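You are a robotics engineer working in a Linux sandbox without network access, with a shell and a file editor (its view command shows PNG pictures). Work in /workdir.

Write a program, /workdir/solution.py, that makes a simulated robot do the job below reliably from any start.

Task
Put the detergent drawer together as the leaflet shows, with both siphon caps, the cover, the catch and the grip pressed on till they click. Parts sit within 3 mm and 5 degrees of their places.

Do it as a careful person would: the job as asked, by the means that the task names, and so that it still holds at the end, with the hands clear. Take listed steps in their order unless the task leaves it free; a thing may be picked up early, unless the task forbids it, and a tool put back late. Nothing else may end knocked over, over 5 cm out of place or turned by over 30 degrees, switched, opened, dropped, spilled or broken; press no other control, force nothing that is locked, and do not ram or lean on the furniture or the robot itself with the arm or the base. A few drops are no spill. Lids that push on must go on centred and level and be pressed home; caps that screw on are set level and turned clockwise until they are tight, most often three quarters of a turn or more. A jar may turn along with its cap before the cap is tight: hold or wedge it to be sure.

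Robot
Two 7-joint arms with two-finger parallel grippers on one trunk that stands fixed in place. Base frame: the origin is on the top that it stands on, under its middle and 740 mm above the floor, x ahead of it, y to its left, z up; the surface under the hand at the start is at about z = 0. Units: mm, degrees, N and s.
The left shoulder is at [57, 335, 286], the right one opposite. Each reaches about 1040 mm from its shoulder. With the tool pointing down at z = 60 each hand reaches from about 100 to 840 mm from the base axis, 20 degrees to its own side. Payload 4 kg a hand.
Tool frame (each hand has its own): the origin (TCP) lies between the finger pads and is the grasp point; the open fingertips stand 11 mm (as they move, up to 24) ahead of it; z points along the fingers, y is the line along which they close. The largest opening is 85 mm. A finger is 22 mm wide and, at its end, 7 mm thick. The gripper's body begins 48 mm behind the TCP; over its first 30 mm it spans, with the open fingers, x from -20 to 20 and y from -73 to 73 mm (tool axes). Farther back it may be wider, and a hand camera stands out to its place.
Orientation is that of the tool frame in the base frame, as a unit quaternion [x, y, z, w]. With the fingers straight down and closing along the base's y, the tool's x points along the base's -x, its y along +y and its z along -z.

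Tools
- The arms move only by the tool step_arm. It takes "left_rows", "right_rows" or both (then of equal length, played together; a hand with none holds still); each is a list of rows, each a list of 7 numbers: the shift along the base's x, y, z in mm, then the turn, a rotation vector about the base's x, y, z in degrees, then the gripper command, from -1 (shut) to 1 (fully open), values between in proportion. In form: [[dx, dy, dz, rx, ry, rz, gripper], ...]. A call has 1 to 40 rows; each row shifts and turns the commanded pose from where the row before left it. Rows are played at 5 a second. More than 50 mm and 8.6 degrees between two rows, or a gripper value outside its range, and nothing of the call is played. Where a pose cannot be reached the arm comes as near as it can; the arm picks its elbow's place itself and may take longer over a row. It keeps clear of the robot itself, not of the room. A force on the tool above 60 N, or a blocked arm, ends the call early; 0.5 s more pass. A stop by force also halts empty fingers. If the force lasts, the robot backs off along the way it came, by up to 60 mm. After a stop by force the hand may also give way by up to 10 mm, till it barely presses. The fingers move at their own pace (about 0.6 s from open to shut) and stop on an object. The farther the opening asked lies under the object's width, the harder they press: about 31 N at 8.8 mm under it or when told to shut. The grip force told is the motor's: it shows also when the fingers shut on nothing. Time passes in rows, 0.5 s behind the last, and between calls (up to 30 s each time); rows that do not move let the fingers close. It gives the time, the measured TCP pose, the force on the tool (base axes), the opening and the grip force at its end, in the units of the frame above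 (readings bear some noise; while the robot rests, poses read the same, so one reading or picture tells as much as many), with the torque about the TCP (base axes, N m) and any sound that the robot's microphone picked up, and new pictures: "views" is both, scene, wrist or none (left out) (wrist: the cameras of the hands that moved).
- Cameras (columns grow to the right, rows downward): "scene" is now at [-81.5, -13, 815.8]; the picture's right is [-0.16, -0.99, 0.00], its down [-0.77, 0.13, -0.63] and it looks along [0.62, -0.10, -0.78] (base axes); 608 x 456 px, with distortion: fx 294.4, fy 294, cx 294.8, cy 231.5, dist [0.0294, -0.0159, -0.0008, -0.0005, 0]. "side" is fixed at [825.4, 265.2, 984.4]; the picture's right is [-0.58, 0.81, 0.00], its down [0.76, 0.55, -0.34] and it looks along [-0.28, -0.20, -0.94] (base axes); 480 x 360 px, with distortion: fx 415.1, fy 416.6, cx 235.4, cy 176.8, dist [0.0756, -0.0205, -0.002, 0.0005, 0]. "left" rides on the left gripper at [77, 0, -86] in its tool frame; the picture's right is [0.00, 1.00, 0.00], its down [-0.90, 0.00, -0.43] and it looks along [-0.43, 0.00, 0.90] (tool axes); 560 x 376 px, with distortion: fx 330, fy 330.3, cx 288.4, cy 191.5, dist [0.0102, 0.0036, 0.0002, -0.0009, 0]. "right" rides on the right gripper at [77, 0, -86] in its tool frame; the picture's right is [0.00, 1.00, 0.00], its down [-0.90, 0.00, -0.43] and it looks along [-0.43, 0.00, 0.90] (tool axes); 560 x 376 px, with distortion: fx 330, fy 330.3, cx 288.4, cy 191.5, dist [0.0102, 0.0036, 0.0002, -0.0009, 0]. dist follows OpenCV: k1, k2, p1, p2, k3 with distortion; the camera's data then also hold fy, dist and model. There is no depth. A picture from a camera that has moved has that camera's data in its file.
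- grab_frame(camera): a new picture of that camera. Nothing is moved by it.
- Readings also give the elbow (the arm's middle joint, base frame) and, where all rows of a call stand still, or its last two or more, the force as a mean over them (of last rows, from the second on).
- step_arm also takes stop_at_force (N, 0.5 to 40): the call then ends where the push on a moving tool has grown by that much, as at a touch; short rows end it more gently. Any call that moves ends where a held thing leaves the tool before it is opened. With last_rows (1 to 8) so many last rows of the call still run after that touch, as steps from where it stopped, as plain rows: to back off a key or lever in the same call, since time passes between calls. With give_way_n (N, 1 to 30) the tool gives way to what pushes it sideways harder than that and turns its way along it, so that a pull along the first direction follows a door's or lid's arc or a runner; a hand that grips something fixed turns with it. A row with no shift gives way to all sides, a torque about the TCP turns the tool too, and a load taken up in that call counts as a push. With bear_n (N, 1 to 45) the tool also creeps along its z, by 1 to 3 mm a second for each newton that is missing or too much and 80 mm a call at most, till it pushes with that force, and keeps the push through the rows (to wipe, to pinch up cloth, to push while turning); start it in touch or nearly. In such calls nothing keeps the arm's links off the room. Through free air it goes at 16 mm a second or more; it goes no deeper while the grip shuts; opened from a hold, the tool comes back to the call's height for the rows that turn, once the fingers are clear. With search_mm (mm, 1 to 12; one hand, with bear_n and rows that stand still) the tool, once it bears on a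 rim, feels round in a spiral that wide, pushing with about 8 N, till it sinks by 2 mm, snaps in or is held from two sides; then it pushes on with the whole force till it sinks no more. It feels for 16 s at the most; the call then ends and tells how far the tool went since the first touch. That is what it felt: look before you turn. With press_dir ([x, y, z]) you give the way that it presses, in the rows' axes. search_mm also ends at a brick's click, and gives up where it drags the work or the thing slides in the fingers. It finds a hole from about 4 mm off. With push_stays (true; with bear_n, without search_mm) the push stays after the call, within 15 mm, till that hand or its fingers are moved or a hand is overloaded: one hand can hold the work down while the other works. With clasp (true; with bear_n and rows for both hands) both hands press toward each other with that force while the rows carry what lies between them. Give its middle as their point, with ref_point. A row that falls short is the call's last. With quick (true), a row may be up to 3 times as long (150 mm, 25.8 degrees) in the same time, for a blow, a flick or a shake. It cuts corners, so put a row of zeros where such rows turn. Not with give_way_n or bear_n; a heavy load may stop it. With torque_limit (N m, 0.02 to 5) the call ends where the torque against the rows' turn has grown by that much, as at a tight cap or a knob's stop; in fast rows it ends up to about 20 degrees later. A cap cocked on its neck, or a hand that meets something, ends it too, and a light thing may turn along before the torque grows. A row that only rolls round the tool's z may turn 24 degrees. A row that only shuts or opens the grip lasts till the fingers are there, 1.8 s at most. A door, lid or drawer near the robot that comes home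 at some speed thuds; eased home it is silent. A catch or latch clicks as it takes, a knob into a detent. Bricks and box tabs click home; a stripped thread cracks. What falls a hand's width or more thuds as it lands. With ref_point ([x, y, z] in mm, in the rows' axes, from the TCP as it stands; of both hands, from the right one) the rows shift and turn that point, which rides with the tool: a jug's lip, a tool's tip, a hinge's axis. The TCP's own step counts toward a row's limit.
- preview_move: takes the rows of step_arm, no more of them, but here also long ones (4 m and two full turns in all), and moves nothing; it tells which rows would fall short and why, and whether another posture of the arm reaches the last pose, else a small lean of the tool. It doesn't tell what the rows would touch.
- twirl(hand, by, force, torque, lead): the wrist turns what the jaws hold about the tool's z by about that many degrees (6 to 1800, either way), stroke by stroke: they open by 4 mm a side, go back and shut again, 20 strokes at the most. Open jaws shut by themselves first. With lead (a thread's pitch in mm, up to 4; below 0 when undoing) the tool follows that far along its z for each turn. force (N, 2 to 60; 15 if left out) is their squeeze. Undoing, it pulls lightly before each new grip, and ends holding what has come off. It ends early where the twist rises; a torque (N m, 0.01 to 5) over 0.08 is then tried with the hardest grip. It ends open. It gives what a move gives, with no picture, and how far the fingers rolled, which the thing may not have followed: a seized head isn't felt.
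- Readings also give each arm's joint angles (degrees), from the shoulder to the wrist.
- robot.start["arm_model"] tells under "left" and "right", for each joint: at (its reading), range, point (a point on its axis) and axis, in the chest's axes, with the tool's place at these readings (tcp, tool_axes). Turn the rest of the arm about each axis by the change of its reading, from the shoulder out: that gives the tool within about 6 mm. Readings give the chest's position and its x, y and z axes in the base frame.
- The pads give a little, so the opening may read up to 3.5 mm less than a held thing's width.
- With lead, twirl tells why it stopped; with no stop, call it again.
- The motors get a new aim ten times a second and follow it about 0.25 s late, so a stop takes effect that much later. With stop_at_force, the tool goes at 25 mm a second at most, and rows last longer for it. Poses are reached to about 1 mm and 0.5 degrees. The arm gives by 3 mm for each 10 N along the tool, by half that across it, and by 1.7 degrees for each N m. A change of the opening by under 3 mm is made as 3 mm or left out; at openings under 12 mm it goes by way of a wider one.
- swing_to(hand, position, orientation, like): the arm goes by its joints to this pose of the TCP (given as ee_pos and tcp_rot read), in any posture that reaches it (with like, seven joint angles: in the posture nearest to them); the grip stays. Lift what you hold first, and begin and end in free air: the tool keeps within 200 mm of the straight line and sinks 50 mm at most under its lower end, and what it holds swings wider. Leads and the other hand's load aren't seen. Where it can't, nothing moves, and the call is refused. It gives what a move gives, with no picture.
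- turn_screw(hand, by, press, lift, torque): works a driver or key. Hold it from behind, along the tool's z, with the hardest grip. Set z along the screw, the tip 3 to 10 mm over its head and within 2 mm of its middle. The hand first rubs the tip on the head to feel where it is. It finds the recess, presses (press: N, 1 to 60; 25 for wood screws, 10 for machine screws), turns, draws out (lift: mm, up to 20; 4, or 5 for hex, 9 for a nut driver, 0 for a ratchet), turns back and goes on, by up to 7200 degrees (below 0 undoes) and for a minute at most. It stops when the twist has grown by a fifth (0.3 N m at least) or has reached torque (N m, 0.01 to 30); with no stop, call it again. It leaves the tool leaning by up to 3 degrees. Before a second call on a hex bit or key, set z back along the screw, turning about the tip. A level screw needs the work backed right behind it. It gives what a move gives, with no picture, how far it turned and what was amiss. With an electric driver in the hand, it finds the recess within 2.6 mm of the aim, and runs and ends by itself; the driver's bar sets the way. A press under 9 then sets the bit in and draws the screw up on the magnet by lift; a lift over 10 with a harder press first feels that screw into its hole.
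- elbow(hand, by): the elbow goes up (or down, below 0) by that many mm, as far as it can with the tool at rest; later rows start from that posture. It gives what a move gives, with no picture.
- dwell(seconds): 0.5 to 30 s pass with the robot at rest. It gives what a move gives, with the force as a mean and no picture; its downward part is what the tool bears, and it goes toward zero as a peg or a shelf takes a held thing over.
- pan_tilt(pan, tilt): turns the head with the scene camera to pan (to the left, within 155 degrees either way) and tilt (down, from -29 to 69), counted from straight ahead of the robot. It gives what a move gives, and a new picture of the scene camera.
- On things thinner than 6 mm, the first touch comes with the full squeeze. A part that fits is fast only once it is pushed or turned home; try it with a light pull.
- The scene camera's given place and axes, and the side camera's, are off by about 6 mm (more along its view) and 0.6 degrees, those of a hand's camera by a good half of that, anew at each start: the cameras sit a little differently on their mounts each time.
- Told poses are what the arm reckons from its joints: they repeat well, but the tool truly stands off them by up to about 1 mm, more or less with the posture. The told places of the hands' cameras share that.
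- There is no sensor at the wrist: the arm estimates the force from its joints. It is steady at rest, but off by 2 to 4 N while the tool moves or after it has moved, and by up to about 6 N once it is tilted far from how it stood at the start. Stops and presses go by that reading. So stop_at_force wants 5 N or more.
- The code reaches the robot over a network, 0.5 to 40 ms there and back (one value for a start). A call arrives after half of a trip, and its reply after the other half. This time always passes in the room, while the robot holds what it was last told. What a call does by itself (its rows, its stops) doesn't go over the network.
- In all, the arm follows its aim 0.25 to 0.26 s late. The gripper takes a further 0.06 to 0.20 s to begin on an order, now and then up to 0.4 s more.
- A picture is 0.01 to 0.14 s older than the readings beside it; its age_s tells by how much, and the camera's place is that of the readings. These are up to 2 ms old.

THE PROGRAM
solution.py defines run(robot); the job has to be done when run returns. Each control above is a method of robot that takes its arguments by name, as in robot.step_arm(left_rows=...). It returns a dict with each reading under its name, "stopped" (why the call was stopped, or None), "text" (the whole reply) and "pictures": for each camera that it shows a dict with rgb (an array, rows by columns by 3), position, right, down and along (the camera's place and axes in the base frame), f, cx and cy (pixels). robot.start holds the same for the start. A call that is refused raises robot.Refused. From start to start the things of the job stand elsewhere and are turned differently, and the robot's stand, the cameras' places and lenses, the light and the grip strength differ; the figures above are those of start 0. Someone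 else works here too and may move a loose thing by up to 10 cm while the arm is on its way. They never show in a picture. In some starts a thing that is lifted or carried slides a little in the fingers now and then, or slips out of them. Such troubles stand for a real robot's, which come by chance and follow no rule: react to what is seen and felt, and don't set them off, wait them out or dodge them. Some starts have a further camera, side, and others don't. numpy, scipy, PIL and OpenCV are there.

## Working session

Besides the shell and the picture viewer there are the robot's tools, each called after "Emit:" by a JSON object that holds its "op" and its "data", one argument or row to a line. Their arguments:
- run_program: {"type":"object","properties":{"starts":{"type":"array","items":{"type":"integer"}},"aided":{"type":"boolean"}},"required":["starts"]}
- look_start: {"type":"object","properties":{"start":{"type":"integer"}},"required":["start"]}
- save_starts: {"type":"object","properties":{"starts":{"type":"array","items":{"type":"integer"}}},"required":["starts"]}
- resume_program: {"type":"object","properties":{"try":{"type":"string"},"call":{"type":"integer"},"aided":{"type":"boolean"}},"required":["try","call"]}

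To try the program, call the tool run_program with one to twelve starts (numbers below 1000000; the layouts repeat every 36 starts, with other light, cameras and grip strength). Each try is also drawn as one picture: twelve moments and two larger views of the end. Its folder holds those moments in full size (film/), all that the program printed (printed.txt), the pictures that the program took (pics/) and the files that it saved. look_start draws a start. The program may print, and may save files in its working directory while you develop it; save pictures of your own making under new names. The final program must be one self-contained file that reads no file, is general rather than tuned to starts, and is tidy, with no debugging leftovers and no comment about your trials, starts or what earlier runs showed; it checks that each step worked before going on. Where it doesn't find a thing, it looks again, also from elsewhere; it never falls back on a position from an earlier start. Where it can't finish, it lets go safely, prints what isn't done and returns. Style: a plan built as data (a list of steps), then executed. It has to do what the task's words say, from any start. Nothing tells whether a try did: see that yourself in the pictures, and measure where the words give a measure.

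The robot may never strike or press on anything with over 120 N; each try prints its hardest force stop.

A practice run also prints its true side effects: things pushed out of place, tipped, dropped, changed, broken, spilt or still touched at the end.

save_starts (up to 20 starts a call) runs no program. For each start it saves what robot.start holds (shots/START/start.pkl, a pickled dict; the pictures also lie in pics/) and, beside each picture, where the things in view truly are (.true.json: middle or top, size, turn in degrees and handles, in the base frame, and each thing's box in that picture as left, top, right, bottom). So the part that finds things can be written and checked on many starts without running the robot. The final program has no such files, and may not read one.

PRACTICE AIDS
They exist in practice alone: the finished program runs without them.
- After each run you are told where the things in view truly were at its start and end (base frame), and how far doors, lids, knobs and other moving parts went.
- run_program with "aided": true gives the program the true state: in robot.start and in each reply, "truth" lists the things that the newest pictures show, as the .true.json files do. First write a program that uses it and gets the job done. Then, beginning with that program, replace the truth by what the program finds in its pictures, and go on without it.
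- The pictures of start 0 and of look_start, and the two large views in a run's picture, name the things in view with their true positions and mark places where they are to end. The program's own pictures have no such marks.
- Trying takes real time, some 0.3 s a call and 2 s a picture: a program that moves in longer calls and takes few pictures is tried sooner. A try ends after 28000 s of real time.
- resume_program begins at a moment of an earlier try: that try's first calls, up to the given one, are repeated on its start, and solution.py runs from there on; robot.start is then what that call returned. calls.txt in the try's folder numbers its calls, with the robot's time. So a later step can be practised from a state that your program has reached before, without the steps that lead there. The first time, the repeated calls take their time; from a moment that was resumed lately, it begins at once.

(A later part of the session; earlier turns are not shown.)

```bash
cd /workdir && cat src/c_kin.py src/d_vision.py
```

```text
# ---------------------------------------------------------------- arm kinematics

def about_z(degrees):
    c, s = np.cos(np.radians(degrees)), np.sin(np.radians(degrees))
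    return np.array([[c, -s, 0], [s, c, 0], [0, 0, 1]])


def about_y(degrees):
    c, s = np.cos(np.radians(degrees)), np.sin(np.radians(degrees))
    return np.array([[c, 0, s], [0, 1, 0], [-s, 0, c]])


class Chain:
    """The joints of one arm: shoulder (three), elbow, wrist (three)."""

    def __init__(self, model, chest):
        self.limits = np.array(model["range"], float)
        self.axes = unit(model["axis"]) @ chest[:3, :3].T
        self.points = apply(chest, model["point"])
        self.tool = pose(*model["tcp"])
        self.tool[:3, :3] = Rotation.from_matrix(np.array(model["tool_axes"]).T).as_matrix()
        self.tool = chest @ self.tool
        self.tool, self.points, self.axes = self.forward(-np.array(model["at"]))
        self.signs = np.sign(self.axes[np.arange(7), [2, 1, 2, 1, 2, 1, 2]])
        self.shoulder = np.r_[self.points[0, :2], self.points[1, 2]]
        self.upper, self.fore, self.hand = np.diff(np.r_[self.points[1::2, 2], self.tool[2, 3]])

    def forward(self, joints):
        """The tool's pose, and a point on each joint's axis with its direction."""
        R, t, points, axes = np.eye(3), np.zeros(3), [], []
        for axis, point, q in zip(self.axes, self.points, np.radians(joints)):
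            points.append(R @ point + t)
            axes.append(R @ axis)
            R = R @ cv2.Rodrigues(axis * q)[0]
            t = points[-1] - R @ point
        T = np.eye(4)
        T[:3, :3], T[:3, 3] = R, t
        return T @ self.tool, np.array(points), np.array(axes)

    def follow(self, joints, goal, rounds=3, keep=None):
        """The joints that reach goal with the least motion from these; joint number keep stays."""
        joints = np.array(joints, float)
        for _ in range(rounds):
            T, points, axes = self.forward(joints)
            J = np.hstack([np.cross(axes, T[:3, 3] - points) / 300, axes]).T
            if keep is not None:
                J[:, keep] = 0
            error = np.r_[(goal[:3, 3] - T[:3, 3]) / 300, cv2.Rodrigues(goal[:3, :3] @ T[:3, :3].T)[0].ravel()]
            joints += np.degrees(J.T @ np.linalg.solve(J @ J.T + 1e-4 * np.eye(6), error))
        return joints

    def posture(self, goal, swivel):
        """Nearly the joints that reach goal with the elbow up and the upper arm rolled by swivel, or None."""
        reach = goal[:3, 3] - self.hand * goal[:3, 2] - self.shoulder
        bend = (reach @ reach - self.upper ** 2 - self.fore ** 2) / (2 * self.upper * self.fore)
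        if abs(bend) >= 1:
            return None
        bend = np.degrees(np.arccos(bend))
        v = about_z(swivel) @ ([0, 0, self.upper] + about_y(bend)[:, 2] * self.fore)
        ahead = reach[:2] @ reach[:2] - v[1] ** 2
        if ahead < 100:
            return None
        first = wrap(heading(reach) - heading((np.sqrt(ahead), v[1])))
        second = heading((reach[2], np.sqrt(ahead))) - heading((v[2], v[0]))
        R = (about_z(first) @ about_y(second) @ about_z(swivel) @ about_y(bend)).T @ goal[:3, :3] @ self.tool[:3, :3].T
        side = 1 if R[0, 2] > -0.5 * np.hypot(R[0, 2], R[1, 2]) else -1
        wrist = heading(side * R[:2, 2]), side * angle(R[:, 2], (0, 0, 1)), heading(side * R[2, :2] * (-1, 1))
        return np.r_[first, second, swivel, bend, wrist] * self.signs

    def brought(self, joints, position):
        """The joints that bring the tool to position while the wrist stays as it is."""
        joints, used = np.array(joints, float), [0, 1, 3]
        for _ in range(12):
            T, points, axes = self.forward(joints)
            error = position - T[:3, 3]
            if norm(error) < 1:
                break
            J = np.cross(axes, T[:3, 3] - points)[used].T
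            joints[used] += np.degrees(J.T @ np.linalg.solve(J @ J.T + 900 * np.eye(3), error * min(1, 80 / norm(error))))
        return joints

    def lifted(self, joints, by):
        return self.brought(joints, self.forward(joints)[0][:3, 3] + (0, 0, by))

    def slack(self, joints):
        """How far the joints are from their nearest limit, or from a stretched elbow."""
        return min((joints - self.limits[:, 0]).min(), (self.limits[:, 1] - joints).min(), joints[3] - 12)

    def ease(self, joints):
        """The slack for straight moves of the tool, which also need a bent wrist."""
        return min(self.slack(joints), abs(joints[5]) - 6)


# ---------------------------------------------------------------- seeing

def camera_pose(picture):
    T = pose(*picture["position"])
    T[:3, :3] = Rotation.from_matrix(np.stack([picture["right"], picture["down"], picture["along"]], 1)).as_matrix()
    return T


class View:
    """A picture, its camera's pose, and the fingers (shape and pose) that stand in it."""

    def __init__(self, picture, camera, fingers=None):
        self.lens, self.pose, self.fingers = picture, camera, fingers
        self.eye = self.pose[:3, 3]
        rgb = np.asarray(picture["rgb"], np.float32)
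        self.size = np.array(rgb.shape[1::-1])
        self.image = cv2.GaussianBlur(255 * (rgb / 255) ** 0.7, (0, 0), 0.7)
        self.earlier = []
        self.grain = max(np.percentile(norm(self.image[1:] - self.image[:-1]), 40), 0.8)
        light = np.log(cv2.GaussianBlur(rgb, (0, 0), 0.8) + 8)
        self.tint = light[..., ::2] - light[..., 1:2]
        self.table = np.zeros(2, np.float32)
        self.open = np.ones(rgb.shape[:2], np.float32)
        self.open = self.past([fingers] if fingers else [])

    def past(self, among):
        """The part of the picture that these shapes, at their poses, leave open."""
        mask = np.ones_like(self.open)
        for shape, T in among:
            for solid in shape.solids:
                corners = self.pixels(apply(T, solid.corners)).clip(-2000, 2000)
                cv2.fillConvexPoly(mask, cv2.convexHull(corners.astype(np.int32)), 0)
        return self.open * cv2.erode(mask, np.ones((5, 5)))

    def pixels(self, points):
        x, y, z = np.moveaxis((points - self.eye) @ self.pose[:3, :3], -1, 0)
        z = np.maximum(z, 0.25 * np.hypot(x, y) + 1e-6)
        x, y = x / z, y / z
        k1, k2, p1, p2 = self.lens["dist"][:4]
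        r = np.minimum(x * x + y * y, 2.5)
        bulge = 1 + k1 * r + k2 * r * r
        return np.stack([self.lens["f"] * (x * bulge + 2 * p1 * x * y + p2 * (r + 2 * x * x)) + self.lens["cx"],
                         self.lens["fy"] * (y * bulge + 2 * p2 * x * y + p1 * (r + 2 * y * y)) + self.lens["cy"]], -1)

    def sample(self, layer, points):
        """A layer of the picture at a grid of points; zero outside the picture."""
        return cv2.remap(layer, np.atleast_3d(self.pixels(points)).astype(np.float32), None, cv2.INTER_LINEAR)

    def shows(self, points):
        return self.sample(self.open, np.reshape(points, (1, -1, 3)))[0] > 0.9

    def likeness(self, colours):
        """How much each pixel is of one of these colours, from 0 to 1."""
        tint, likeness = self.tint - self.table, np.zeros_like(self.open)
        for red, blue in colours:
            along, across = (tint @ np.float32(axis) / (red * red + blue * blue) for axis in ((red, blue), (-blue, red)))
            likeness = np.maximum(likeness, np.minimum(np.minimum(along - 0.35, 1.8 - along) / 0.25, (0.45 - abs(across)) / 0.15))
        return np.minimum(likeness, 1)

    def edge_field(self):
        """For each pixel the nearby edge, as a vector of twice its normal's angle; only edges that the earlier images share."""
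        fields = []
        for image in (self.image, *self.earlier):
            gx, gy = (cv2.Sobel(image, -1, *order) / 8 for order in ((1, 0), (0, 1)))
            size = np.hypot(norm(gx), norm(gy))
            weight = (size > 0.8 * cv2.dilate(size, np.ones((3, 3)))) * self.open / (size ** 2 + 40)
            fields.append(cv2.GaussianBlur(np.dstack([(gx * gx - gy * gy).sum(-1) * weight, (2 * gx * gy).sum(-1) * weight]), (0, 0), 1.2))
        return np.where((norm(fields[0]) < norm(fields[-1]))[..., None], fields[0], fields[-1])

    def bare(self):
        """How much each pixel is of the table's colour, from 0 to 1."""
        return np.clip(2.5 - norm(self.tint - self.table) / 0.035, 0, 1).astype(np.float32)


def commonest_tint(view, points, expected=None):
    tints = view.sample(view.tint, points[None])[0][view.shows(points)]
    if expected is not None:
        tints = np.vstack([tints[norm(tints - expected) < 0.17], expected])
    counts, *bins = np.histogram2d(*tints.T, [np.arange(-0.6, 0.8, 0.01)] * 2)
    counts = ndimage.gaussian_filter(counts, 1.5)
    peak = [b[i] for b, i in zip(bins, np.unravel_index(counts.argmax(), counts.shape))]
    return np.median(tints[norm(tints - peak) < 0.05], 0)


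@dataclass
class Fit:
    """A pose, the share of the expected edges that show, their length in pixels, and that of the plain ones among them."""
    pose: np.ndarray
    support: float
    length: float
    evidence: float = 0.0

    @property
    def score(self):
        return (self.support - 0.45) * self.length


def edges_near(shape, T, view, reach, among, index=None):
    """For the edge points that view should show: the nearest edge in the picture, its offset and weight."""
    if index is None:
        index = shape.seen_from(apply(inverse(T), view.eye))
        for other, at in [*among, *[view.fingers] * bool(view.fingers)]:
            if len(index):
                index = index[~other.hides(apply(inverse(at), view.eye), apply(inverse(at) @ T, shape.points[index]), 0.8)]
    at = view.pixels(apply(T, shape.points[index]))
    inside = ((at > 5) & (at < view.size - 6)).all(1)
    index, at = index[inside], at[inside]
    if not len(index):
        return None
    step = view.pixels(apply(T, shape.points[index] + shape.steps[index])) - at
    along = unit(step)
    across = along[:, ::-1] * (-1, 1)
    offsets = np.arange(-reach - 1, reach + 1.01, 0.5)
    lines = at[:, None] + offsets[:, None] * across[:, None]
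    profiles = np.mean([[cv2.remap(image, (lines + a * along[:, None]).astype(np.float32), None, cv2.INTER_CUBIC,
                                   borderMode=cv2.BORDER_REPLICATE) for image in (view.image, *view.earlier)] for a in (-1.5, 0, 1.5)], 0)
    slope = 1 / np.mean(1 / (norm(profiles[:, :, 2:] - profiles[:, :, :-2]) + 0.01), 0)
    before, here, after, offsets = slope[:, :-2], slope[:, 1:-1], slope[:, 2:], offsets[2:-2]
    peaks = np.where((here >= before) & (here > after), here * np.exp(-(offsets / reach) ** 2), 0)
    best = np.arange(len(index)), peaks.argmax(1)
    offset = offsets[best[1]] + 0.25 * (before[best] - after[best]) / np.minimum(before[best] - 2 * here[best] + after[best], -1e-6)
    strength = np.where(peaks[best] > 0, here[best], 0)
    offset = offset.clip(-reach, reach)
    return dict(view=view, points=shape.points[index], found=at + offset[:, None] * across, across=across, offset=offset,
                length=norm(step), clear=np.clip(strength / view.grain / 2 - 1, 0, 1), strong=np.clip(strength / 25, 0, 1))


def fit(shape, start, views, give, frame=None, reaches=(6, 3, 2, 2), among=(), index=None):
    """Moves shape from start onto the edges in the views; give is how far it may go along and about frame's axes."""
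    frame = pose(*apply(start, shape.middle)) if frame is None else frame
    local, move, give = inverse(frame) @ start, np.zeros(6), np.asarray(give, float)

    def misfit(move, edges):
        T = frame @ pose(*move) @ local
        return np.concatenate([((e["view"].pixels(apply(T, e["points"])) - e["found"]) * e["across"]).sum(1) for e in edges])

    for reach in reaches:
        edges = [e for view in views if (e := edges_near(shape, frame @ pose(*move) @ local, view, reach, among, index))]
        if not edges:
            return Fit(start, 0.0, 0.0)
        length, clear, strong = (np.concatenate([e[key] for e in edges]) for key in ("length", "clear", "strong"))
        trust = length * clear * strong / max(length.sum(), 100) * 400 / reach
        for _ in range(4):
            error = misfit(move, edges)
            J = np.stack([misfit(move + 0.01 * step, edges) - error for step in np.eye(6)], 1) * 100
            weight = trust / (1 + (error / (0.25 * reach)) ** 2)
            move = move - np.linalg.solve(J.T @ (J * weight[:, None]) + np.diag(give ** -2), J.T @ (error * weight) + move / give ** 2)
    agree = clear * np.clip(2 - abs(misfit(move, edges)) / 0.6, 0, 1)
    return Fit(frame @ pose(*move) @ local, agree @ length / length.sum(), length.sum(), (agree * np.sqrt(strong)) @ length)


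def fit_widely(shape, start, view, give, frame, ranges, among=()):
    """The fit near start, unless one of the moves that ranges span (along and about frame's axes) leads to a clearly better one."""
    index = shape.seen_from(apply(inverse(start), view.eye))
    at = view.pixels(apply(start, shape.points[index]))
    index = index[((at > -30) & (at < view.size + 30)).all(1)]
    if not len(index):
        return Fit(start, 0.0, 0.0)
    index = index[::len(index) // 250 + 1]
    points = apply(start, shape.points[index])
    step = view.pixels(apply(start, shape.points[index] + shape.steps[index])) - view.pixels(points)
    normals = np.c_[step[:, 1] ** 2 - step[:, 0] ** 2, -2 * step[:, 0] * step[:, 1]] / (norm(step)[:, None] + 1e-6)
    moves = np.array(list(itertools.product(*ranges)), float)
    turned = apply(inverse(frame), points) @ Rotation.from_rotvec(moves[:, 3:], degrees=True).as_matrix().transpose(0, 2, 1)
    field = view.edge_field() * view.past(among)[..., None]
    scores = (view.sample(field, apply(frame, turned + moves[:, None, :3]).astype(np.float32)) * normals).sum((1, 2))
    peaks = np.flatnonzero(scores == ndimage.maximum_filter(scores.reshape([len(r) for r in ranges]), 5).ravel())
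    starts = [frame @ pose(*moves[k]) @ inverse(frame) @ start for k in peaks[np.argsort(-scores[peaks])[:4]]]
    fits = [fit(shape, T, [view], give, frame, (3, 2, 2), among) for T in (start, *starts)]
    away = [norm(apply(f.pose, shape.corners) - apply(start, shape.corners)).max() for f in fits]
    return max(zip(fits, away), key=lambda pair: pair[0].evidence / max(pair[0].length, fits[0].length, 1) - 0.06 * np.sqrt(pair[1]))[0]


def calibrate(picture, opening):
    """The pose of a hand's camera in the tool's frame, from where it sees its own fingers."""
    view, fingers = View(picture, NOMINAL_CAMERA), finger_shape(opening)
    marks = np.flatnonzero(fingers.marked)
    slope = np.hypot(*[norm(cv2.Sobel(view.image, -1, *order)) for order in ((1, 0), (0, 1))])
    slope = cv2.GaussianBlur(slope.clip(0, 150), (0, 0), 1)
    shifts = np.array(list(itertools.product(np.arange(-8, 8.1, 0.5), np.arange(-8, 8.1, 0.5), np.arange(-15, 15.1, 1.5))))
    shifts = shifts @ view.pose[:3, :3].T
    seen = view.sample(slope, fingers.points[marks] + shifts[:, None]).mean(1)
    found = fit(fingers, pose(*shifts[seen.argmax()]), [view], (5, 5, 5, 0.3, 0.3, 0.3), view.pose, (3, 2, 2), index=marks)
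    return inverse(found.pose) @ view.pose


def outline_template(shape, T, level, eyes, cell):
    """What the outlines seen from all eyes enclose of the plane at height level (above 0), and a rim round it (below 0)."""
    corners = apply(T, shape.corners)
    corners[:, :2] -= apply(T, shape.middle)[:2]
    outlines = [corners[:, :2] + (level - corners[:, 2:]) * (eye[:2] - corners[:, :2]) / (eye[2] - corners[:, 2:]) for eye in eyes]
    half = int((min(abs(o).max() for o in outlines) + 10) / cell) + 1
    inside = np.ones((2 * half + 1,) * 2, np.float32)
    for outline in outlines:
        inside *= cv2.fillConvexPoly(inside * 0, cv2.convexHull(((outline / cell + half) * 16).astype(np.int32)), 1, cv2.LINE_8, 4)
    rim = cv2.dilate(inside, np.ones((3, 3)), iterations=int(7 / cell)) - inside
    return inside / inside.sum() - rim / rim.sum()


def outline_matches(kind, rest, views, centre, extent, yaws, count=1, among=(), bounds=()):
    """The poses of that rest, within extent of centre, whose outline best fits the kind's colour in all views."""
    near = extent < 40
    level = kind.level or min(apply(rest, kind.shape.middle)[2], apply(rest, kind.shape.corners)[:, 2].mean())
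    cell = (1.0 if near else 2.0) * (1 if kind.shape.radius < 60 else 2)
    steps = np.arange(-int((extent + kind.shape.radius + 15) / cell), int((extent + kind.shape.radius + 15) / cell) + 1) * cell
    grid = np.stack(np.broadcast_arrays(steps + centre[0], steps[:, None] + centre[1], level), -1)
    seen = np.array([view.sample(view.past(among), grid) > 0.9 for view in views])
    like = np.array([view.sample(view.likeness(kind.colours), grid) for view in views])
    inland = np.min([offset - grid @ side for side, offset in bounds] + [np.full(grid.shape[:2], np.inf)], 0)
    hull = np.where(seen.any(0) & (inland > 30), np.where(seen, like, 1).min(0), 0.3).astype(np.float32)
    eyes = [view.eye - (*centre[:2], 0) for view in views if near and view.shows((*centre[:2], level))[0]] or [np.array([0, 0, 1e5])]
    turned = [pose(rz=yaw) @ rest for yaw in yaws]
    scores = np.array([cv2.filter2D(hull, -1, outline_template(kind.shape, T, level, eyes, cell), borderType=cv2.BORDER_REPLICATE)
                       for T in turned])
    best = np.where((norm(grid[..., :2] - centre[:2]) <= extent) & (inland > 65), scores.max(0), -1)
    matches = []
    for _ in range(count):
        at = np.unravel_index(best.argmax(), best.shape)
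        if best[at] > 0.25:
            T = turned[scores[:, at[0], at[1]].argmax()]
            matches.append(shifted(T, (*(grid[at] - apply(T, kind.shape.middle))[:2], 0)))
        best[norm(grid - grid[at]) < 0.6 * kind.shape.radius] = -1
    return matches


def colour_share(kind, T, views):
    """How much of the thing's middle has its colour, in the views that show it."""
    inner = apply(T, (kind.shape.points + kind.shape.middle) / 2)
    like = np.concatenate([view.sample(view.likeness(kind.colours), inner[None])[0][view.shows(inner)] for view in views])
    return like.mean() if len(like) else 0.0


def spun(T, shape, degrees):
    """T turned about the upright through the shape's middle."""
    middle = pose(*apply(T, shape.middle))
    return middle @ pose(rz=degrees) @ inverse(middle) @ T


def settle(kind, guess, views, among=()):
    """The fit of a thing that rests near guess."""
    shape = kind.shape
    views = [view for view in views if view.shows(apply(guess, shape.points)).mean() > 0.25]
    if not views:
        return Fit(guess, 0.0, 0.0)
    spin = 0 if kind.turns > 2 and abs(guess[2, 2]) > 0.9 else 12
    if kind is LEAFLET:
        starts = [fit_against_table(shape, guess, views)]
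    else:
        starts = outline_matches(kind, guess, views, apply(guess, shape.middle), 16, range(-spin, spin + 1, 3)) + [guess]
    found = max((fit(shape, T, views, (8, 8, 1 if shape.radius > 50 else 0.2, 0.3, 0.3, spin + 0.1), among=among) for T in starts), key=lambda f: f.score)
    if len(views) > 1:
        each = [fit(shape, found.pose, [view], (2, 2, 1, 0.3, 0.3, 0.5), reaches=(3, 2), among=among) for view in views]
        length = sum(f.length for f in each)
        found = Fit(found.pose, sum(f.support * f.length for f in each) / max(length, 1), length)
    return found if colour_share(kind, found.pose, views) > 0.5 else Fit(guess, 0.0, 0.0)


def search(kind, rests, views, centre, extent, among, bounds):
    """All fits of a kind of thing that rests within extent of centre."""
    fits = []
    for rest in rests:
        upright = abs(rest[2, 2]) > 0.9
        yaws = [0] if upright and kind.turns > 2 else range(0, 180, 10)
        for T in outline_matches(kind, rest, views, centre, extent, yaws, 4, among, bounds):
            for turn in (0,) if upright and kind.turns > 1 else (0, 180):
                fits.append(settle(kind, spun(T, kind.shape, turn), views, among))
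    return fits


def fit_against_table(shape, start, views):
    """Fits only the outline that a large thing has against the table, whatever is printed on it."""
    outlines = [copy.copy(view) for view in views]
    for view in outlines:
        view.image = np.dstack([cv2.GaussianBlur(cv2.medianBlur(view.bare(), 5), (0, 0), 1) * 100] * 3)
    return fit(shape, start, outlines, (40, 40, 1, 0.3, 0.3, 10), reaches=(40, 20, 10, 5)).pose


def hollow(kind, T, view):
    """How much darker than its rim the socket of a part at T looks, from 0 to 1; None if it is hidden."""
    circle, socket = np.array([about_z(a)[:, 0] for a in range(0, 360, 15)]), np.r_[kind.socket, 0]
    points = apply(T, [circle * size for size in (0.25 * socket, 0.5 * socket, 0.75 * socket, (socket + kind.shape.high) / 2)])
    if angle(view.eye - T[:3, 3], -T[:3, 2]) > 62 or view.shows(points).mean() < 0.9:
        return None
    light = view.sample(view.image, points).sum(-1)
    return 1 - np.percentile(light[:3], 30) / np.median(light[3])
```

```bash
cd /workdir && cat src/e_rig.py src/f_room.py
```

```text
# ---------------------------------------------------------------- the robot

@dataclass
class Hold:
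    """A part in the fingers: its pose in the tool's frame as taken, as taken or after its last slide, and as last seen."""
    thing: Thing
    width: float
    taken: np.ndarray
    settled: np.ndarray
    seen: np.ndarray
    image: np.ndarray = None
    poor: bool = False


class Arm:
    """One arm: its readings, its camera's calibration, and what it holds."""

    def __init__(self, name, start):
        chest = pose(*start["chest position"])
        chest[:3, :3] = np.array(start["chest axes"]).T
        self.name, self.chain = name, Chain(start["arm_model"][name], chest)
        self.asked, self.hold = 85.0, None
        self.read(start)
        self.camera, self.table = calibrate(start["pictures"][name], self.opening), None

    def read(self, reply):
        self.joints = np.array(reply[self.name + "_joint angles"], float)
        self.opening = float(reply[self.name + "_grip_width"])
        self.force = np.array(reply[self.name + "_ft_force"], float)
        self.tool = pose(*reply[self.name + "_ee_pos"])
        self.tool[:3, :3] = Rotation.from_quat(reply[self.name + "_tcp_rot"]).as_matrix()

    def links(self, joints):
        """The tool's pose, and balls that fill the upper arm (the first five), the forearm and the wrist."""
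        tool, points, _ = self.chain.forward(joints)
        shoulder, elbow, wrist = points[1::2]
        centres = np.vstack([np.linspace(shoulder, elbow, 6)[1:], np.linspace(elbow, wrist, 6)[1:],
                             np.linspace(wrist, apply(tool, (0, 0, -200)), 3)[1:]])
        return tool, np.c_[centres, np.full(len(centres), 52.0)]


class Rig:
    """The robot's calls.  Each move notices when a held part is gone."""

    def __init__(self, robot):
        self.robot = robot
        self.arms = [Arm(name, robot.start) for name in ("left", "right")]
        self.clicks = 0

    def call(self, tool, **arguments):
        reply = getattr(self.robot, tool)(**arguments)
        self.clicks += any(sound in str(reply.get("heard")) for sound in ("snap", "click"))
        trace(tool, reply)  #DBG
        for arm in self.arms:
            arm.read(reply)
        for arm in self.arms:
            if arm.hold:
                thing = arm.hold.thing
                thing.pose = arm.tool @ arm.hold.seen
                if arm.opening < min(0.5 * arm.hold.width, 3) or "left the" in str(reply["stopped"]):
                    arm.hold, thing.astray = None, True
                    raise Failed(f"the {thing.name} has left the fingers")
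        return reply

    def step(self, arm, goal, pace=20.0, rest=0, **options):
        """Moves the tool straight to goal by pace mm a row; tells whether something stopped it."""
        shift, turn = goal[:3, 3] - arm.tool[:3, 3], turn_between(arm.tool, goal)
        count = int(np.clip(np.ceil(max(norm(shift) / pace, norm(turn) / 5)), 1, 40 - rest))
        rows = np.zeros((count + rest, 7))
        rows[:count, :6], rows[:, 6] = np.r_[shift, turn] / count, arm.asked / 42.5 - 1
        return bool(self.call("step_arm", **{arm.name + "_rows": rows.tolist()}, **options)["stopped"])

    def bear(self, arm, force, **options):
        """Pushes straight down with so many newtons."""
        rows = [[0, 0, 0, 0, 0, 0, arm.asked / 42.5 - 1]] * 8
        return self.call("step_arm", **{arm.name + "_rows": rows}, bear_n=force, press_dir=[0, 0, -1], **options)

    def swing(self, arm, joints, start=None):
        """Moves the joints to a posture, in shorter swings where a long one is refused."""
        start, goal = arm.joints if start is None else start, arm.chain.forward(joints)[0]
        try:
            self.call("swing_to", hand=arm.name, position=goal[:3, 3].tolist(), like=joints.tolist(),
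                      orientation=Rotation.from_matrix(goal[:3, :3]).as_quat().tolist())
        except self.robot.Refused:
            note("refused", start, joints)  #DBG
            if abs(joints - start).max() < 10:
                self.step(arm, goal, 5, stop_at_force=15)
            else:
                self.swing(arm, (start + joints) / 2, start)
                self.swing(arm, joints, (start + joints) / 2)
        if norm(arm.tool[:3, 3] - goal[:3, 3]) > 8 or norm(turn_between(arm.tool, goal)) > 4:
            raise Failed(f"the {arm.name} arm did not get there")

    def set_fingers(self, arm, opening):
        if opening != arm.asked:
            arm.asked = opening
            self.step(arm, arm.tool)

    def picture(self, arm):
        """A picture from the hand's camera, which also tells the tool's turn more finely than the readings do."""
        self.call("dwell", seconds=0.5)
        picture = self.robot.grab_frame(camera=arm.name)["pictures"][arm.name]
        arm.tool[:3, :3] = (camera_pose(picture) @ inverse(NOMINAL_CAMERA))[:3, :3]
        return picture


# ---------------------------------------------------------------- the room, and ways through it

CELL = 5.0
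GROUND = np.stack(np.broadcast_arrays(np.arange(-300, 1201, CELL), np.arange(-900, 1101, CELL)[:, None], 0.0), -1)
CLUTTER_HEIGHT = 45
WANTED_MARGIN = 20


def placed(balls, T):
    return np.c_[apply(T, balls[:, :3]), balls[:, 3]]


def gap_between(balls, others):
    return (norm(balls[:, None, :3] - others[:, :3]) - balls[:, 3:] - others[:, 3]).min()


def bare_table(view):
    """The cells of GROUND where view shows the table top; its seams are bridged."""
    return cv2.morphologyEx(view.sample(view.bare() * view.open, GROUND), cv2.MORPH_CLOSE, np.ones((3, 3))) > 0.5


def table_axes(top):
    """The directions along and across a long table, from points on it: its long edges run straight."""
    turns = np.array([about_z(a) for a in np.arange(-90, 90, 0.5)])
    across = top @ turns[:, :, 1].T
    low, high = across.min(0), across.max(0)
    at_edge = ((across < low + 25) | (across > high - 25)).sum(0)
    return turns[(at_edge * (high - low < 1.2 * (high - low).min())).argmax()].T[:2]


class Room:
    """What the arms have to keep clear of: the table, walls along it, the things on it and each other."""

    def __init__(self, arms, scene):
        self.arms = arms
        self.things = [Thing("trunk", TRUNK, pose())] + [Thing("column", COLUMN, pose(*arm.chain.shoulder[:2])) for arm in arms]
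        self.from_clutter = np.full(GROUND.shape[:2], 1e3)
        radius = norm(GROUND)
        scene.table = commonest_tint(scene, GROUND[(radius > 120) & (radius < 380)])
        self.tint, wide = scene.table, GROUND * 1.7
        self.top = wide[ndimage.binary_opening(scene.sample(scene.bare(), wide) > 0.5, iterations=3)]
        self.along, self.across = table_axes(self.top)
        self.edges = [(side, (self.top @ side).max()) for side in (self.across, -self.across)]
        self.walls = [(side, max(offset - 20, *(arm.chain.shoulder @ side + 70 for arm in arms))) for side, offset in self.edges]

    def shapes(self, but=()):
        return [(t.kind.shape, t.pose) for t in self.things if t.pose is not None and t not in but]

    def map_clutter(self, views):
        """Marks what is neither bare table nor a known thing."""
        seen = np.any([view.sample(view.past(self.shapes()), GROUND) > 0.9 for view in views], 0)
        clutter = ndimage.binary_opening(seen & ~np.any([bare_table(view) for view in views], 0), np.ones((3, 3)))
        self.from_clutter = CELL * (ndimage.distance_transform_edt(~clutter) - 0.5)

    def gap(self, balls, but=()):
        """How near the balls come to anything but the table top and the arms; 40 at the most."""
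        centres, radii = balls[:, :3], balls[:, 3]
        cells = np.rint((centres[:, :2] - GROUND[0, 0, :2]) / CELL).astype(int).clip(0, np.array(GROUND.shape[1::-1]) - 1)
        gaps = [40, (np.maximum(self.from_clutter[cells[:, 1], cells[:, 0]], centres[:, 2] - CLUTTER_HEIGHT) - radii).min()]
        gaps += [(offset - centres @ side - radii).min() for side, offset in self.walls]
        for thing in self.things:
            if thing.pose is not None and thing not in but:
                shape, local = thing.kind.shape, (centres - thing.pose[:3, 3]) @ thing.pose[:3, :3]
                near = np.maximum(shape.low - local, local - shape.high).max(1) - radii < 40
                if near.any():
                    gaps.append((shape.distance(local[near]) - radii[near]).min() - thing.kind.berth)
        return min(gaps)

    def parked(self, arm):
        """A posture high above the work, close to the arm's own shoulder."""
        return np.array([heading(self.along), 0, 0, 52, 0, 102, 90]) * arm.chain.signs

    def arm_gap(self, arm, joints, hand, but=()):
        """How near the arm and the balls in its hand come to anything, the other arm being parked."""
        other = self.arms[arm is self.arms[0]]
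        other_tool, other_links = other.links(self.parked(other))
        other_links = np.vstack([other_links, placed(np.array([[0, 0, -30, 75], [25, 0, -130, 90]]), other_tool)])
        tool, links = arm.links(joints)
        hand = placed(hand, tool)
        bulky = hand[hand[:, 3] > 10]
        return min(self.gap(np.vstack([links[2:], hand]), but), gap_between(np.vstack([links, bulky]), other_links) - 15,
                   gap_between(bulky, links[:5]) - 10, (np.vstack([links, bulky]) @ (0, 0, 1, -1)).min() - 3)

    def posture(self, arm, tool, hand, also=(), but=()):
        """Joints for tool, and for each pose in also as reached from there, all clear and within range; or None."""
        best = None
        for swivel in (0, 20, -20, 40, -40, 60, -60):
            joints = arm.chain.posture(tool, swivel)
            if joints is None or arm.chain.ease(joints) < 4:
                continue
            joints = arm.chain.follow(joints, tool, 2, keep=2)
            postures = [joints] + [arm.chain.follow(joints, T, 4) for T in also]
            slack = min(map(arm.chain.ease, postures))
            if slack > (best[0] + 3 if best else 5) and all(self.arm_gap(arm, q, hand, but) > 1.5 for q in postures):
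                best = slack, postures
                if slack > 14:
                    break

    def sweep(self, arm, first, last, lift, straight):
        """Postures from first to last, the tool raised by lift on the way; it goes straight, or as the joints swing it."""
        start, end = (arm.chain.forward(q)[0][:3, 3] for q in (first, last))
        count = int(max(abs(last - first).max() / 6, norm(end - start) / 15, lift / 6, 1)) + 1
        postures = [first]
        for share in np.arange(1, count) / count:
            joints, place = first + share * (last - first), start + share * (end - start)
            place[2] += lift * min(1, 5 * share, 5 - 5 * share)
            if not straight:
                swung = arm.chain.forward(joints)[0][:3, 3]
                place = np.r_[swung[:2], max(swung[2], place[2])]
            postures.append(arm.chain.brought(joints, place))
        return postures + [last]

    def route(self, arm, first, last, hand, but=(), loaded=False):
        """The postures of a clear way from first to last, or None; a load goes straight and low if it can."""
        def hand_gap(joints):
            balls = placed(hand, arm.chain.forward(joints)[0])
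            return min(self.gap(balls, but), (balls @ (0, 0, 1, -1)).min())

        def room_for_arm(joints):
            return min(self.arm_gap(arm, joints, hand, but), 5 * arm.chain.slack(joints))

        least, start, end = min(1, room_for_arm(first), room_for_arm(last)) - 1, hand_gap(first) - 1.5, hand_gap(last) - 1.5
        best = 0, None
        for straight, lift in itertools.product((loaded, not loaded), (0, 30, 60, 100, 160, 240)):
            postures = self.sweep(arm, first, last, lift, straight)
            margin = WANTED_MARGIN
            for k, joints in enumerate(postures[1:-1], 1):
                gap = hand_gap(joints)
                if gap < min(start + 3 * k, end + 3 * (len(postures) - 1 - k)):
                    margin = min(margin, gap)
                if margin <= best[0] or room_for_arm(joints) < least:
                    break
            else:
                best = margin + 4, postures
                if best[0] >= WANTED_MARGIN:
                    break
        return best[1] and thinned(arm.chain, best[1], np.clip(best[0] / 2, 3, 8))


def thinned(chain, postures, tolerance):
    """The few postures between which plain joint moves stay near the way that all of them make."""
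    places = [chain.forward(q)[0][:3, 3] for q in postures]
    kept, first = [], 0
    while first < len(postures) - 1:
        last = first + 1
        for end in range(first + 2, len(postures)):
            between = np.linspace(postures[first], postures[end], end - first + 1)
            stray = np.array([chain.forward(q)[0][:3, 3] for q in between[1:-1]]) - places[first + 1:end]
            if norm(stray).max() > tolerance or abs(postures[end] - postures[first]).max() > 100:
                break
            last = end
        kept.append(postures[last])
        first = last
    return kept
```

```bash
cd /workdir && cat src/g_planner.py src/i_plan.py
```

```text
# ---------------------------------------------------------------- choosing hands and grasps

SPREAD = 14        # how much wider than a part the fingers open
APPROACH = 60      # how far before a part the hand stops to look
LIFT = 75          # how high a part is lifted off the table
REGRASP_COST = 22
SWITCH_COST = 5


@dataclass
class Seat:
    """A part's place on the thing named on.  The part meets its guide mouth above there, and may be let go of loose above."""
    on: str
    pose: np.ndarray
    mouth: float
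    loose: float
    click: bool = False


@dataclass
class Stance:
    """Postures for taking or leaving a part: at it, backed off along the fingers, and lifted clear."""
    at: np.ndarray
    back: np.ndarray
    up: np.ndarray


@dataclass
class Move:
    """One carry of a part; grasp is the tool's pose in the part's frame.  Without take, the part is in the hand already."""
    arm: Arm
    grasp: np.ndarray
    width: float
    take: Stance
    leave: Stance
    target: np.ndarray
    seated: bool
    cost: float


@functools.cache
def grasps(kind):
    """All grasps of a kind: tool poses in its frame, widths, costs, and numbers shared by those that differ in depth only."""
    found = []
    face = np.array([(x, 0, -z) for x in np.arange(-10, 11, 1.0) for z in np.arange(0.5, 30, 1.0)])
    for number, pinch in enumerate(kind.pinches):
        balls = gripper_balls(min(pinch.width + SPREAD, 85), pinch.width)
        place = pose(*pinch.point) @ {"x": pose(rz=90), "y": pose(), "z": pose(rx=90)}[pinch.axis]
        for group, (flip, lean) in enumerate(itertools.product((0, 180), np.arange(-180, 180, 7.5))):
            for depth in pinch.depth - np.arange(0, 11, 1.25):
                tip = place @ pose(rz=flip) @ pose(ry=180 + lean) @ pose(z=depth)
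                area = min((kind.shape.distance(apply(tip, face + (0, side * (pinch.width / 2 - 0.4), 0))) < 0).sum() for side in (-1, 1))
                T = tip @ pose(z=-fingertip(pinch.width))
                if area > 12 and (kind.shape.distance(apply(T, balls[:, :3])) - balls[:, 3]).min() > 1:
                    end_on = max(22 - angle((T @ NOMINAL_CAMERA)[:3, 3], (0, 0, 1)), 0)
                    cost = pinch.cost + 250 / area + 0.3 * (pinch.depth - depth) + 0.7 * end_on
                    found += [(pose(rz=180 * k / pinch.copies) @ T, pinch.width, cost, group + 100 * k + 10000 * number)
                              for k in range(pinch.copies)]
    return found


def load_balls(kind):
    points = kind.shape.points[::len(kind.shape.points) // 70 + 1]
    return np.c_[points, np.zeros(len(points))]


def reach_cost(arm, tools):
    """A first guess at how hard these tool poses are to reach; infinite where they are out of reach."""
    wrists = tools[:, :3, 3] - arm.chain.hand * tools[:, :3, 2] - arm.chain.shoulder
    near, far = norm(wrists), norm(wrists + (0, 0, 80))
    cost = np.clip((far - 690) / 8, 0, None) + np.clip((300 - near) / 15, 0, None)
    return np.where((np.maximum(near, far) < 728) & (np.minimum(near, far) > 255) & (tools[:, 2, 2] < -0.4), cost, np.inf)


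def tilt(tools):
    return np.degrees(np.arccos(np.clip(-tools[..., 2, 2], -1, 1)))


def shunned(avoid, arm, tool):
    """Whether that arm has already failed at a pose like this."""
    return any(arm is a and norm(turn_between(tool, T)) < 20 and norm((tool - T)[:3, 3]) < 90 for a, T in avoid)


class Planner:
    """Finds the next carry that brings a part to its seat, by way of the table where one grasp will not do."""

    def __init__(self, room, thing, base, seat, arm, avoid):
        self.room, self.thing, self.seat, self.arm, self.avoid = room, thing, seat, arm, avoid
        in_hand = [(inverse(arm.hold.seen), arm.opening, np.inf, -1)] if arm.hold else []
        self.tools, self.widths, self.costs, self.groups = map(np.array, zip(*grasps(thing.kind), *in_hand))
        self.tips = fingertip(self.widths)
        self.seats = [base.pose @ seat.pose @ pose(rz=360 * k / thing.kind.turns) for k in range(thing.kind.turns)]
        self.seat_costs = {arm: [self.guess(arm, raised(T, seat.loose), 4) for T in self.seats] for arm in room.arms}
        self.stances = {}

    def guess(self, arm, T, weight=1):
        """A first guess at the cost of each grasp of the part at pose T."""
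        tools = T @ self.tools
        lowest = tools[:, 2, 3] + self.tips * tools[:, 2, 2] - 11 * abs(tools[:, 2, 0]) - (self.widths / 2 + 14) * abs(tools[:, 2, 1])
        clear = (lowest > np.where(self.groups < 0, -4, 1)) & (abs(tools[:, 2, 1]) < 0.3)
        for side, offset in self.room.walls:
            clear &= (tools[:, :3, 3] - arm.chain.hand * tools[:, :3, 2]) @ side < offset - 55
        return np.where(clear, reach_cost(arm, tools) + weight * (tilt(tools) / 15) ** 2, np.inf)

    def stance(self, arm, T, grasp, seated):
        key = arm, T.tobytes(), grasp
        if key not in self.stances:
            tool = raised(T, self.seat.loose * seated) @ self.tools[grasp]
            rise = max(self.seat.mouth - self.seat.loose + 30, 50) if seated else LIFT
            hand = gripper_balls(min(self.widths[grasp] + SPREAD * (0.6 if seated else 1), 85), self.widths[grasp])
            way_in = np.vstack([placed(hand, tool @ pose(z=-d)) for d in (0, 20, 40)])
            postures = None
            if not shunned(self.avoid, arm, tool) and self.room.gap(way_in, [self.thing]) > 1.5:
                postures = self.room.posture(arm, tool, hand, (tool @ pose(z=-APPROACH), raised(tool, rise)), [self.thing])
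            self.stances[key] = postures and Stance(*postures)
        return self.stances[key]

    def moves(self, source, targets, seated, last_arm):
        """The carries from source (None: the hand) to any of targets, the cheapest first."""
        options = []
        for arm in self.room.arms:
            if source is None:
                taking = np.where((self.groups < 0) & (arm is last_arm), 0, np.inf)
            else:
                taking = self.guess(arm, source) + self.costs + SWITCH_COST * (arm is not last_arm)
            for k, target in enumerate(targets):
                cost = taking + (self.seat_costs[arm][k] if seated else self.guess(arm, target))
                order = np.argsort(cost)[:np.isfinite(cost).sum()]
                ahead = 0 if seated or not len(order) else self.outlook(target)
                options += [(cost[g] + ahead, cost[g], arm, g, target) for g in order[np.unique(self.groups[order], return_index=True)[1]]]
        for _, cost, arm, grasp, target in sorted(options, key=lambda option: option[0])[:6000]:
            take = None if source is None else self.stance(arm, source, grasp, False)
            leave = (take or source is None) and self.stance(arm, target, grasp, seated)
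            if leave:
                swing = abs(leave.up - (take.up if take else arm.joints)).max()
                yield Move(arm, self.tools[grasp], self.widths[grasp], take, leave, target, seated, cost + swing / 30)

    def outlook(self, T):
        """A first guess at the cost of going on from pose T to the seat."""
        direct = min((self.guess(arm, T) + self.costs + np.min(self.seat_costs[arm], 0)).min() for arm in self.room.arms)
        way = norm((T - self.seats[0])[:2, 3]) + norm((T - self.thing.pose)[:2, 3])
        return min(direct, 100 + 40 * (1 - T[2, 2])) + way / 100

    def spots(self, toppling=False):
        """Poses in which the part can be put down on the bare table; with toppling, also those in which it will not stay."""
        kind, room = self.thing.kind, self.room
        places = [u * room.along + w * room.across for u in range(150, 760, 25) for w in range(-250, 301, 25)]
        gaps = [room.gap(np.array([[*place[:2], z, kind.shape.radius] for z in (5, 25)]), [self.thing]) for place in places]
        chosen = []
        for gap, place in sorted(zip(gaps, places), key=lambda p: norm(p[1] - self.thing.middle) / 12 - p[0]):
            if gap > 12 and all(norm(place - other) > 90 for other in chosen):
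                chosen.append(place)
        poses = []
        for rest in kind.rests if toppling or kind.shape.high[0] > 5 else kind.rests[1:]:
            for place, yaw in itertools.product(chosen[:8], range(0, 360, 15 if rest[2, 2] > 0.9 and kind.turns > 2 else 30)):
                T = pose(rz=yaw) @ rest
                poses.append(shifted(T, place - apply(T, kind.shape.middle) * (1, 1, 0)))
        return poses

    def best(self, source, last_arm, stops):
        """The first carry of the cheapest way found with at most so many stops, and the whole way's cost."""
        direct = min(itertools.islice(self.moves(source, self.seats, True, last_arm), 12), key=lambda move: move.cost, default=None)
        best = (direct, direct.cost) if direct else (None, np.inf)
        if stops and best[1] > REGRASP_COST + 10:
            tried = []
            for move in self.moves(source, self.spots(), False, last_arm):
                if all(norm((move.target - T)[:3, 3]) > 1 or angle(move.target[:3, 2], T[:3, 2]) > 1 for T in tried):
                    tried.append(move.target)
                    cost = move.cost + REGRASP_COST + self.best(move.target, move.arm, stops - 1)[1]
                    if cost < np.inf or len(tried) > 5:
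                        return (move, cost) if cost < best[1] else best
        return best

    def put_away(self):
        """A move that frees the hand, or None."""
        return next((move for toppling in (False, True) for move in self.moves(None, self.spots(toppling), False, self.arm)), None)

    def next_move(self):
        if self.arm.hold:
            onward = None if self.arm.hold.poor else self.best(None, self.arm, 0)[0]
            move = onward or self.put_away()
        else:
            move = self.best(self.thing.pose, self.arm, 1)[0] or self.best(self.thing.pose, self.arm, 2)[0]
        if not move:
            raise Failed(f"no grasp takes the {self.thing.name} to its seat")
        return move


# ---------------------------------------------------------------- the plan

# What stands on the table, and in which of its rests; each is looked for among the ones before it.
THINGS = [("leaflet", LEAFLET, 0), ("body", BODY, 0), ("stand", STAND, 0), ("liquid flap", FLAP, 0), ("powder comb", COMB, 0),
          ("softener cover", COVER, 0), ("front panel", PANEL, 0), ("release catch", CATCH, 0), ("first siphon cap", CAP, 1),
          ("second siphon cap", CAP, 1), ("grip", GRIP, 0)]

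# The leaflet's steps, in its order.
PLAN = [
    (Job.survey, THINGS),
    (Job.mount, "powder comb", Seat("body", pose(-70, -31.5, 4), mouth=46, loose=6)),
    (Job.mount, "liquid flap", Seat("body", pose(45, -31.5, 4), mouth=46, loose=6)),
    (Job.mount, "first siphon cap", Seat("body", pose(-88, 31.5, 4), mouth=32, loose=16, click=True)),
    (Job.mount, "second siphon cap", Seat("body", pose(-32, 31.5, 4), mouth=32, loose=16, click=True)),
    (Job.mount, "softener cover", Seat("body", pose(-60, 31.5, 45.5), mouth=4.5, loose=1, click=True)),
    (Job.mount, "release catch", Seat("body", pose(60, 31.5, 40), mouth=12, loose=3, click=True)),
    (Job.mount, "front panel", Seat("body", pose(135.5, 0, 1), mouth=49, loose=1)),
    (Job.mount, "grip", Seat("front panel", pose(0, 0, 70), mouth=10, loose=3, click=True)),
    (Job.clear_hands,),
]


def run(robot):
    job = Job(robot)
    for number, (skill, *arguments) in enumerate(PLAN):
        try:
            skill(job, *arguments)
        except Failed as failure:
            left = [step[1] for step in PLAN[number:] if step[0] is Job.mount]
            print(f"Stopped, as {failure}.  Not fitted: {', '.join(left) or 'nothing'}.")
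            job.clear_hands()
            return
```

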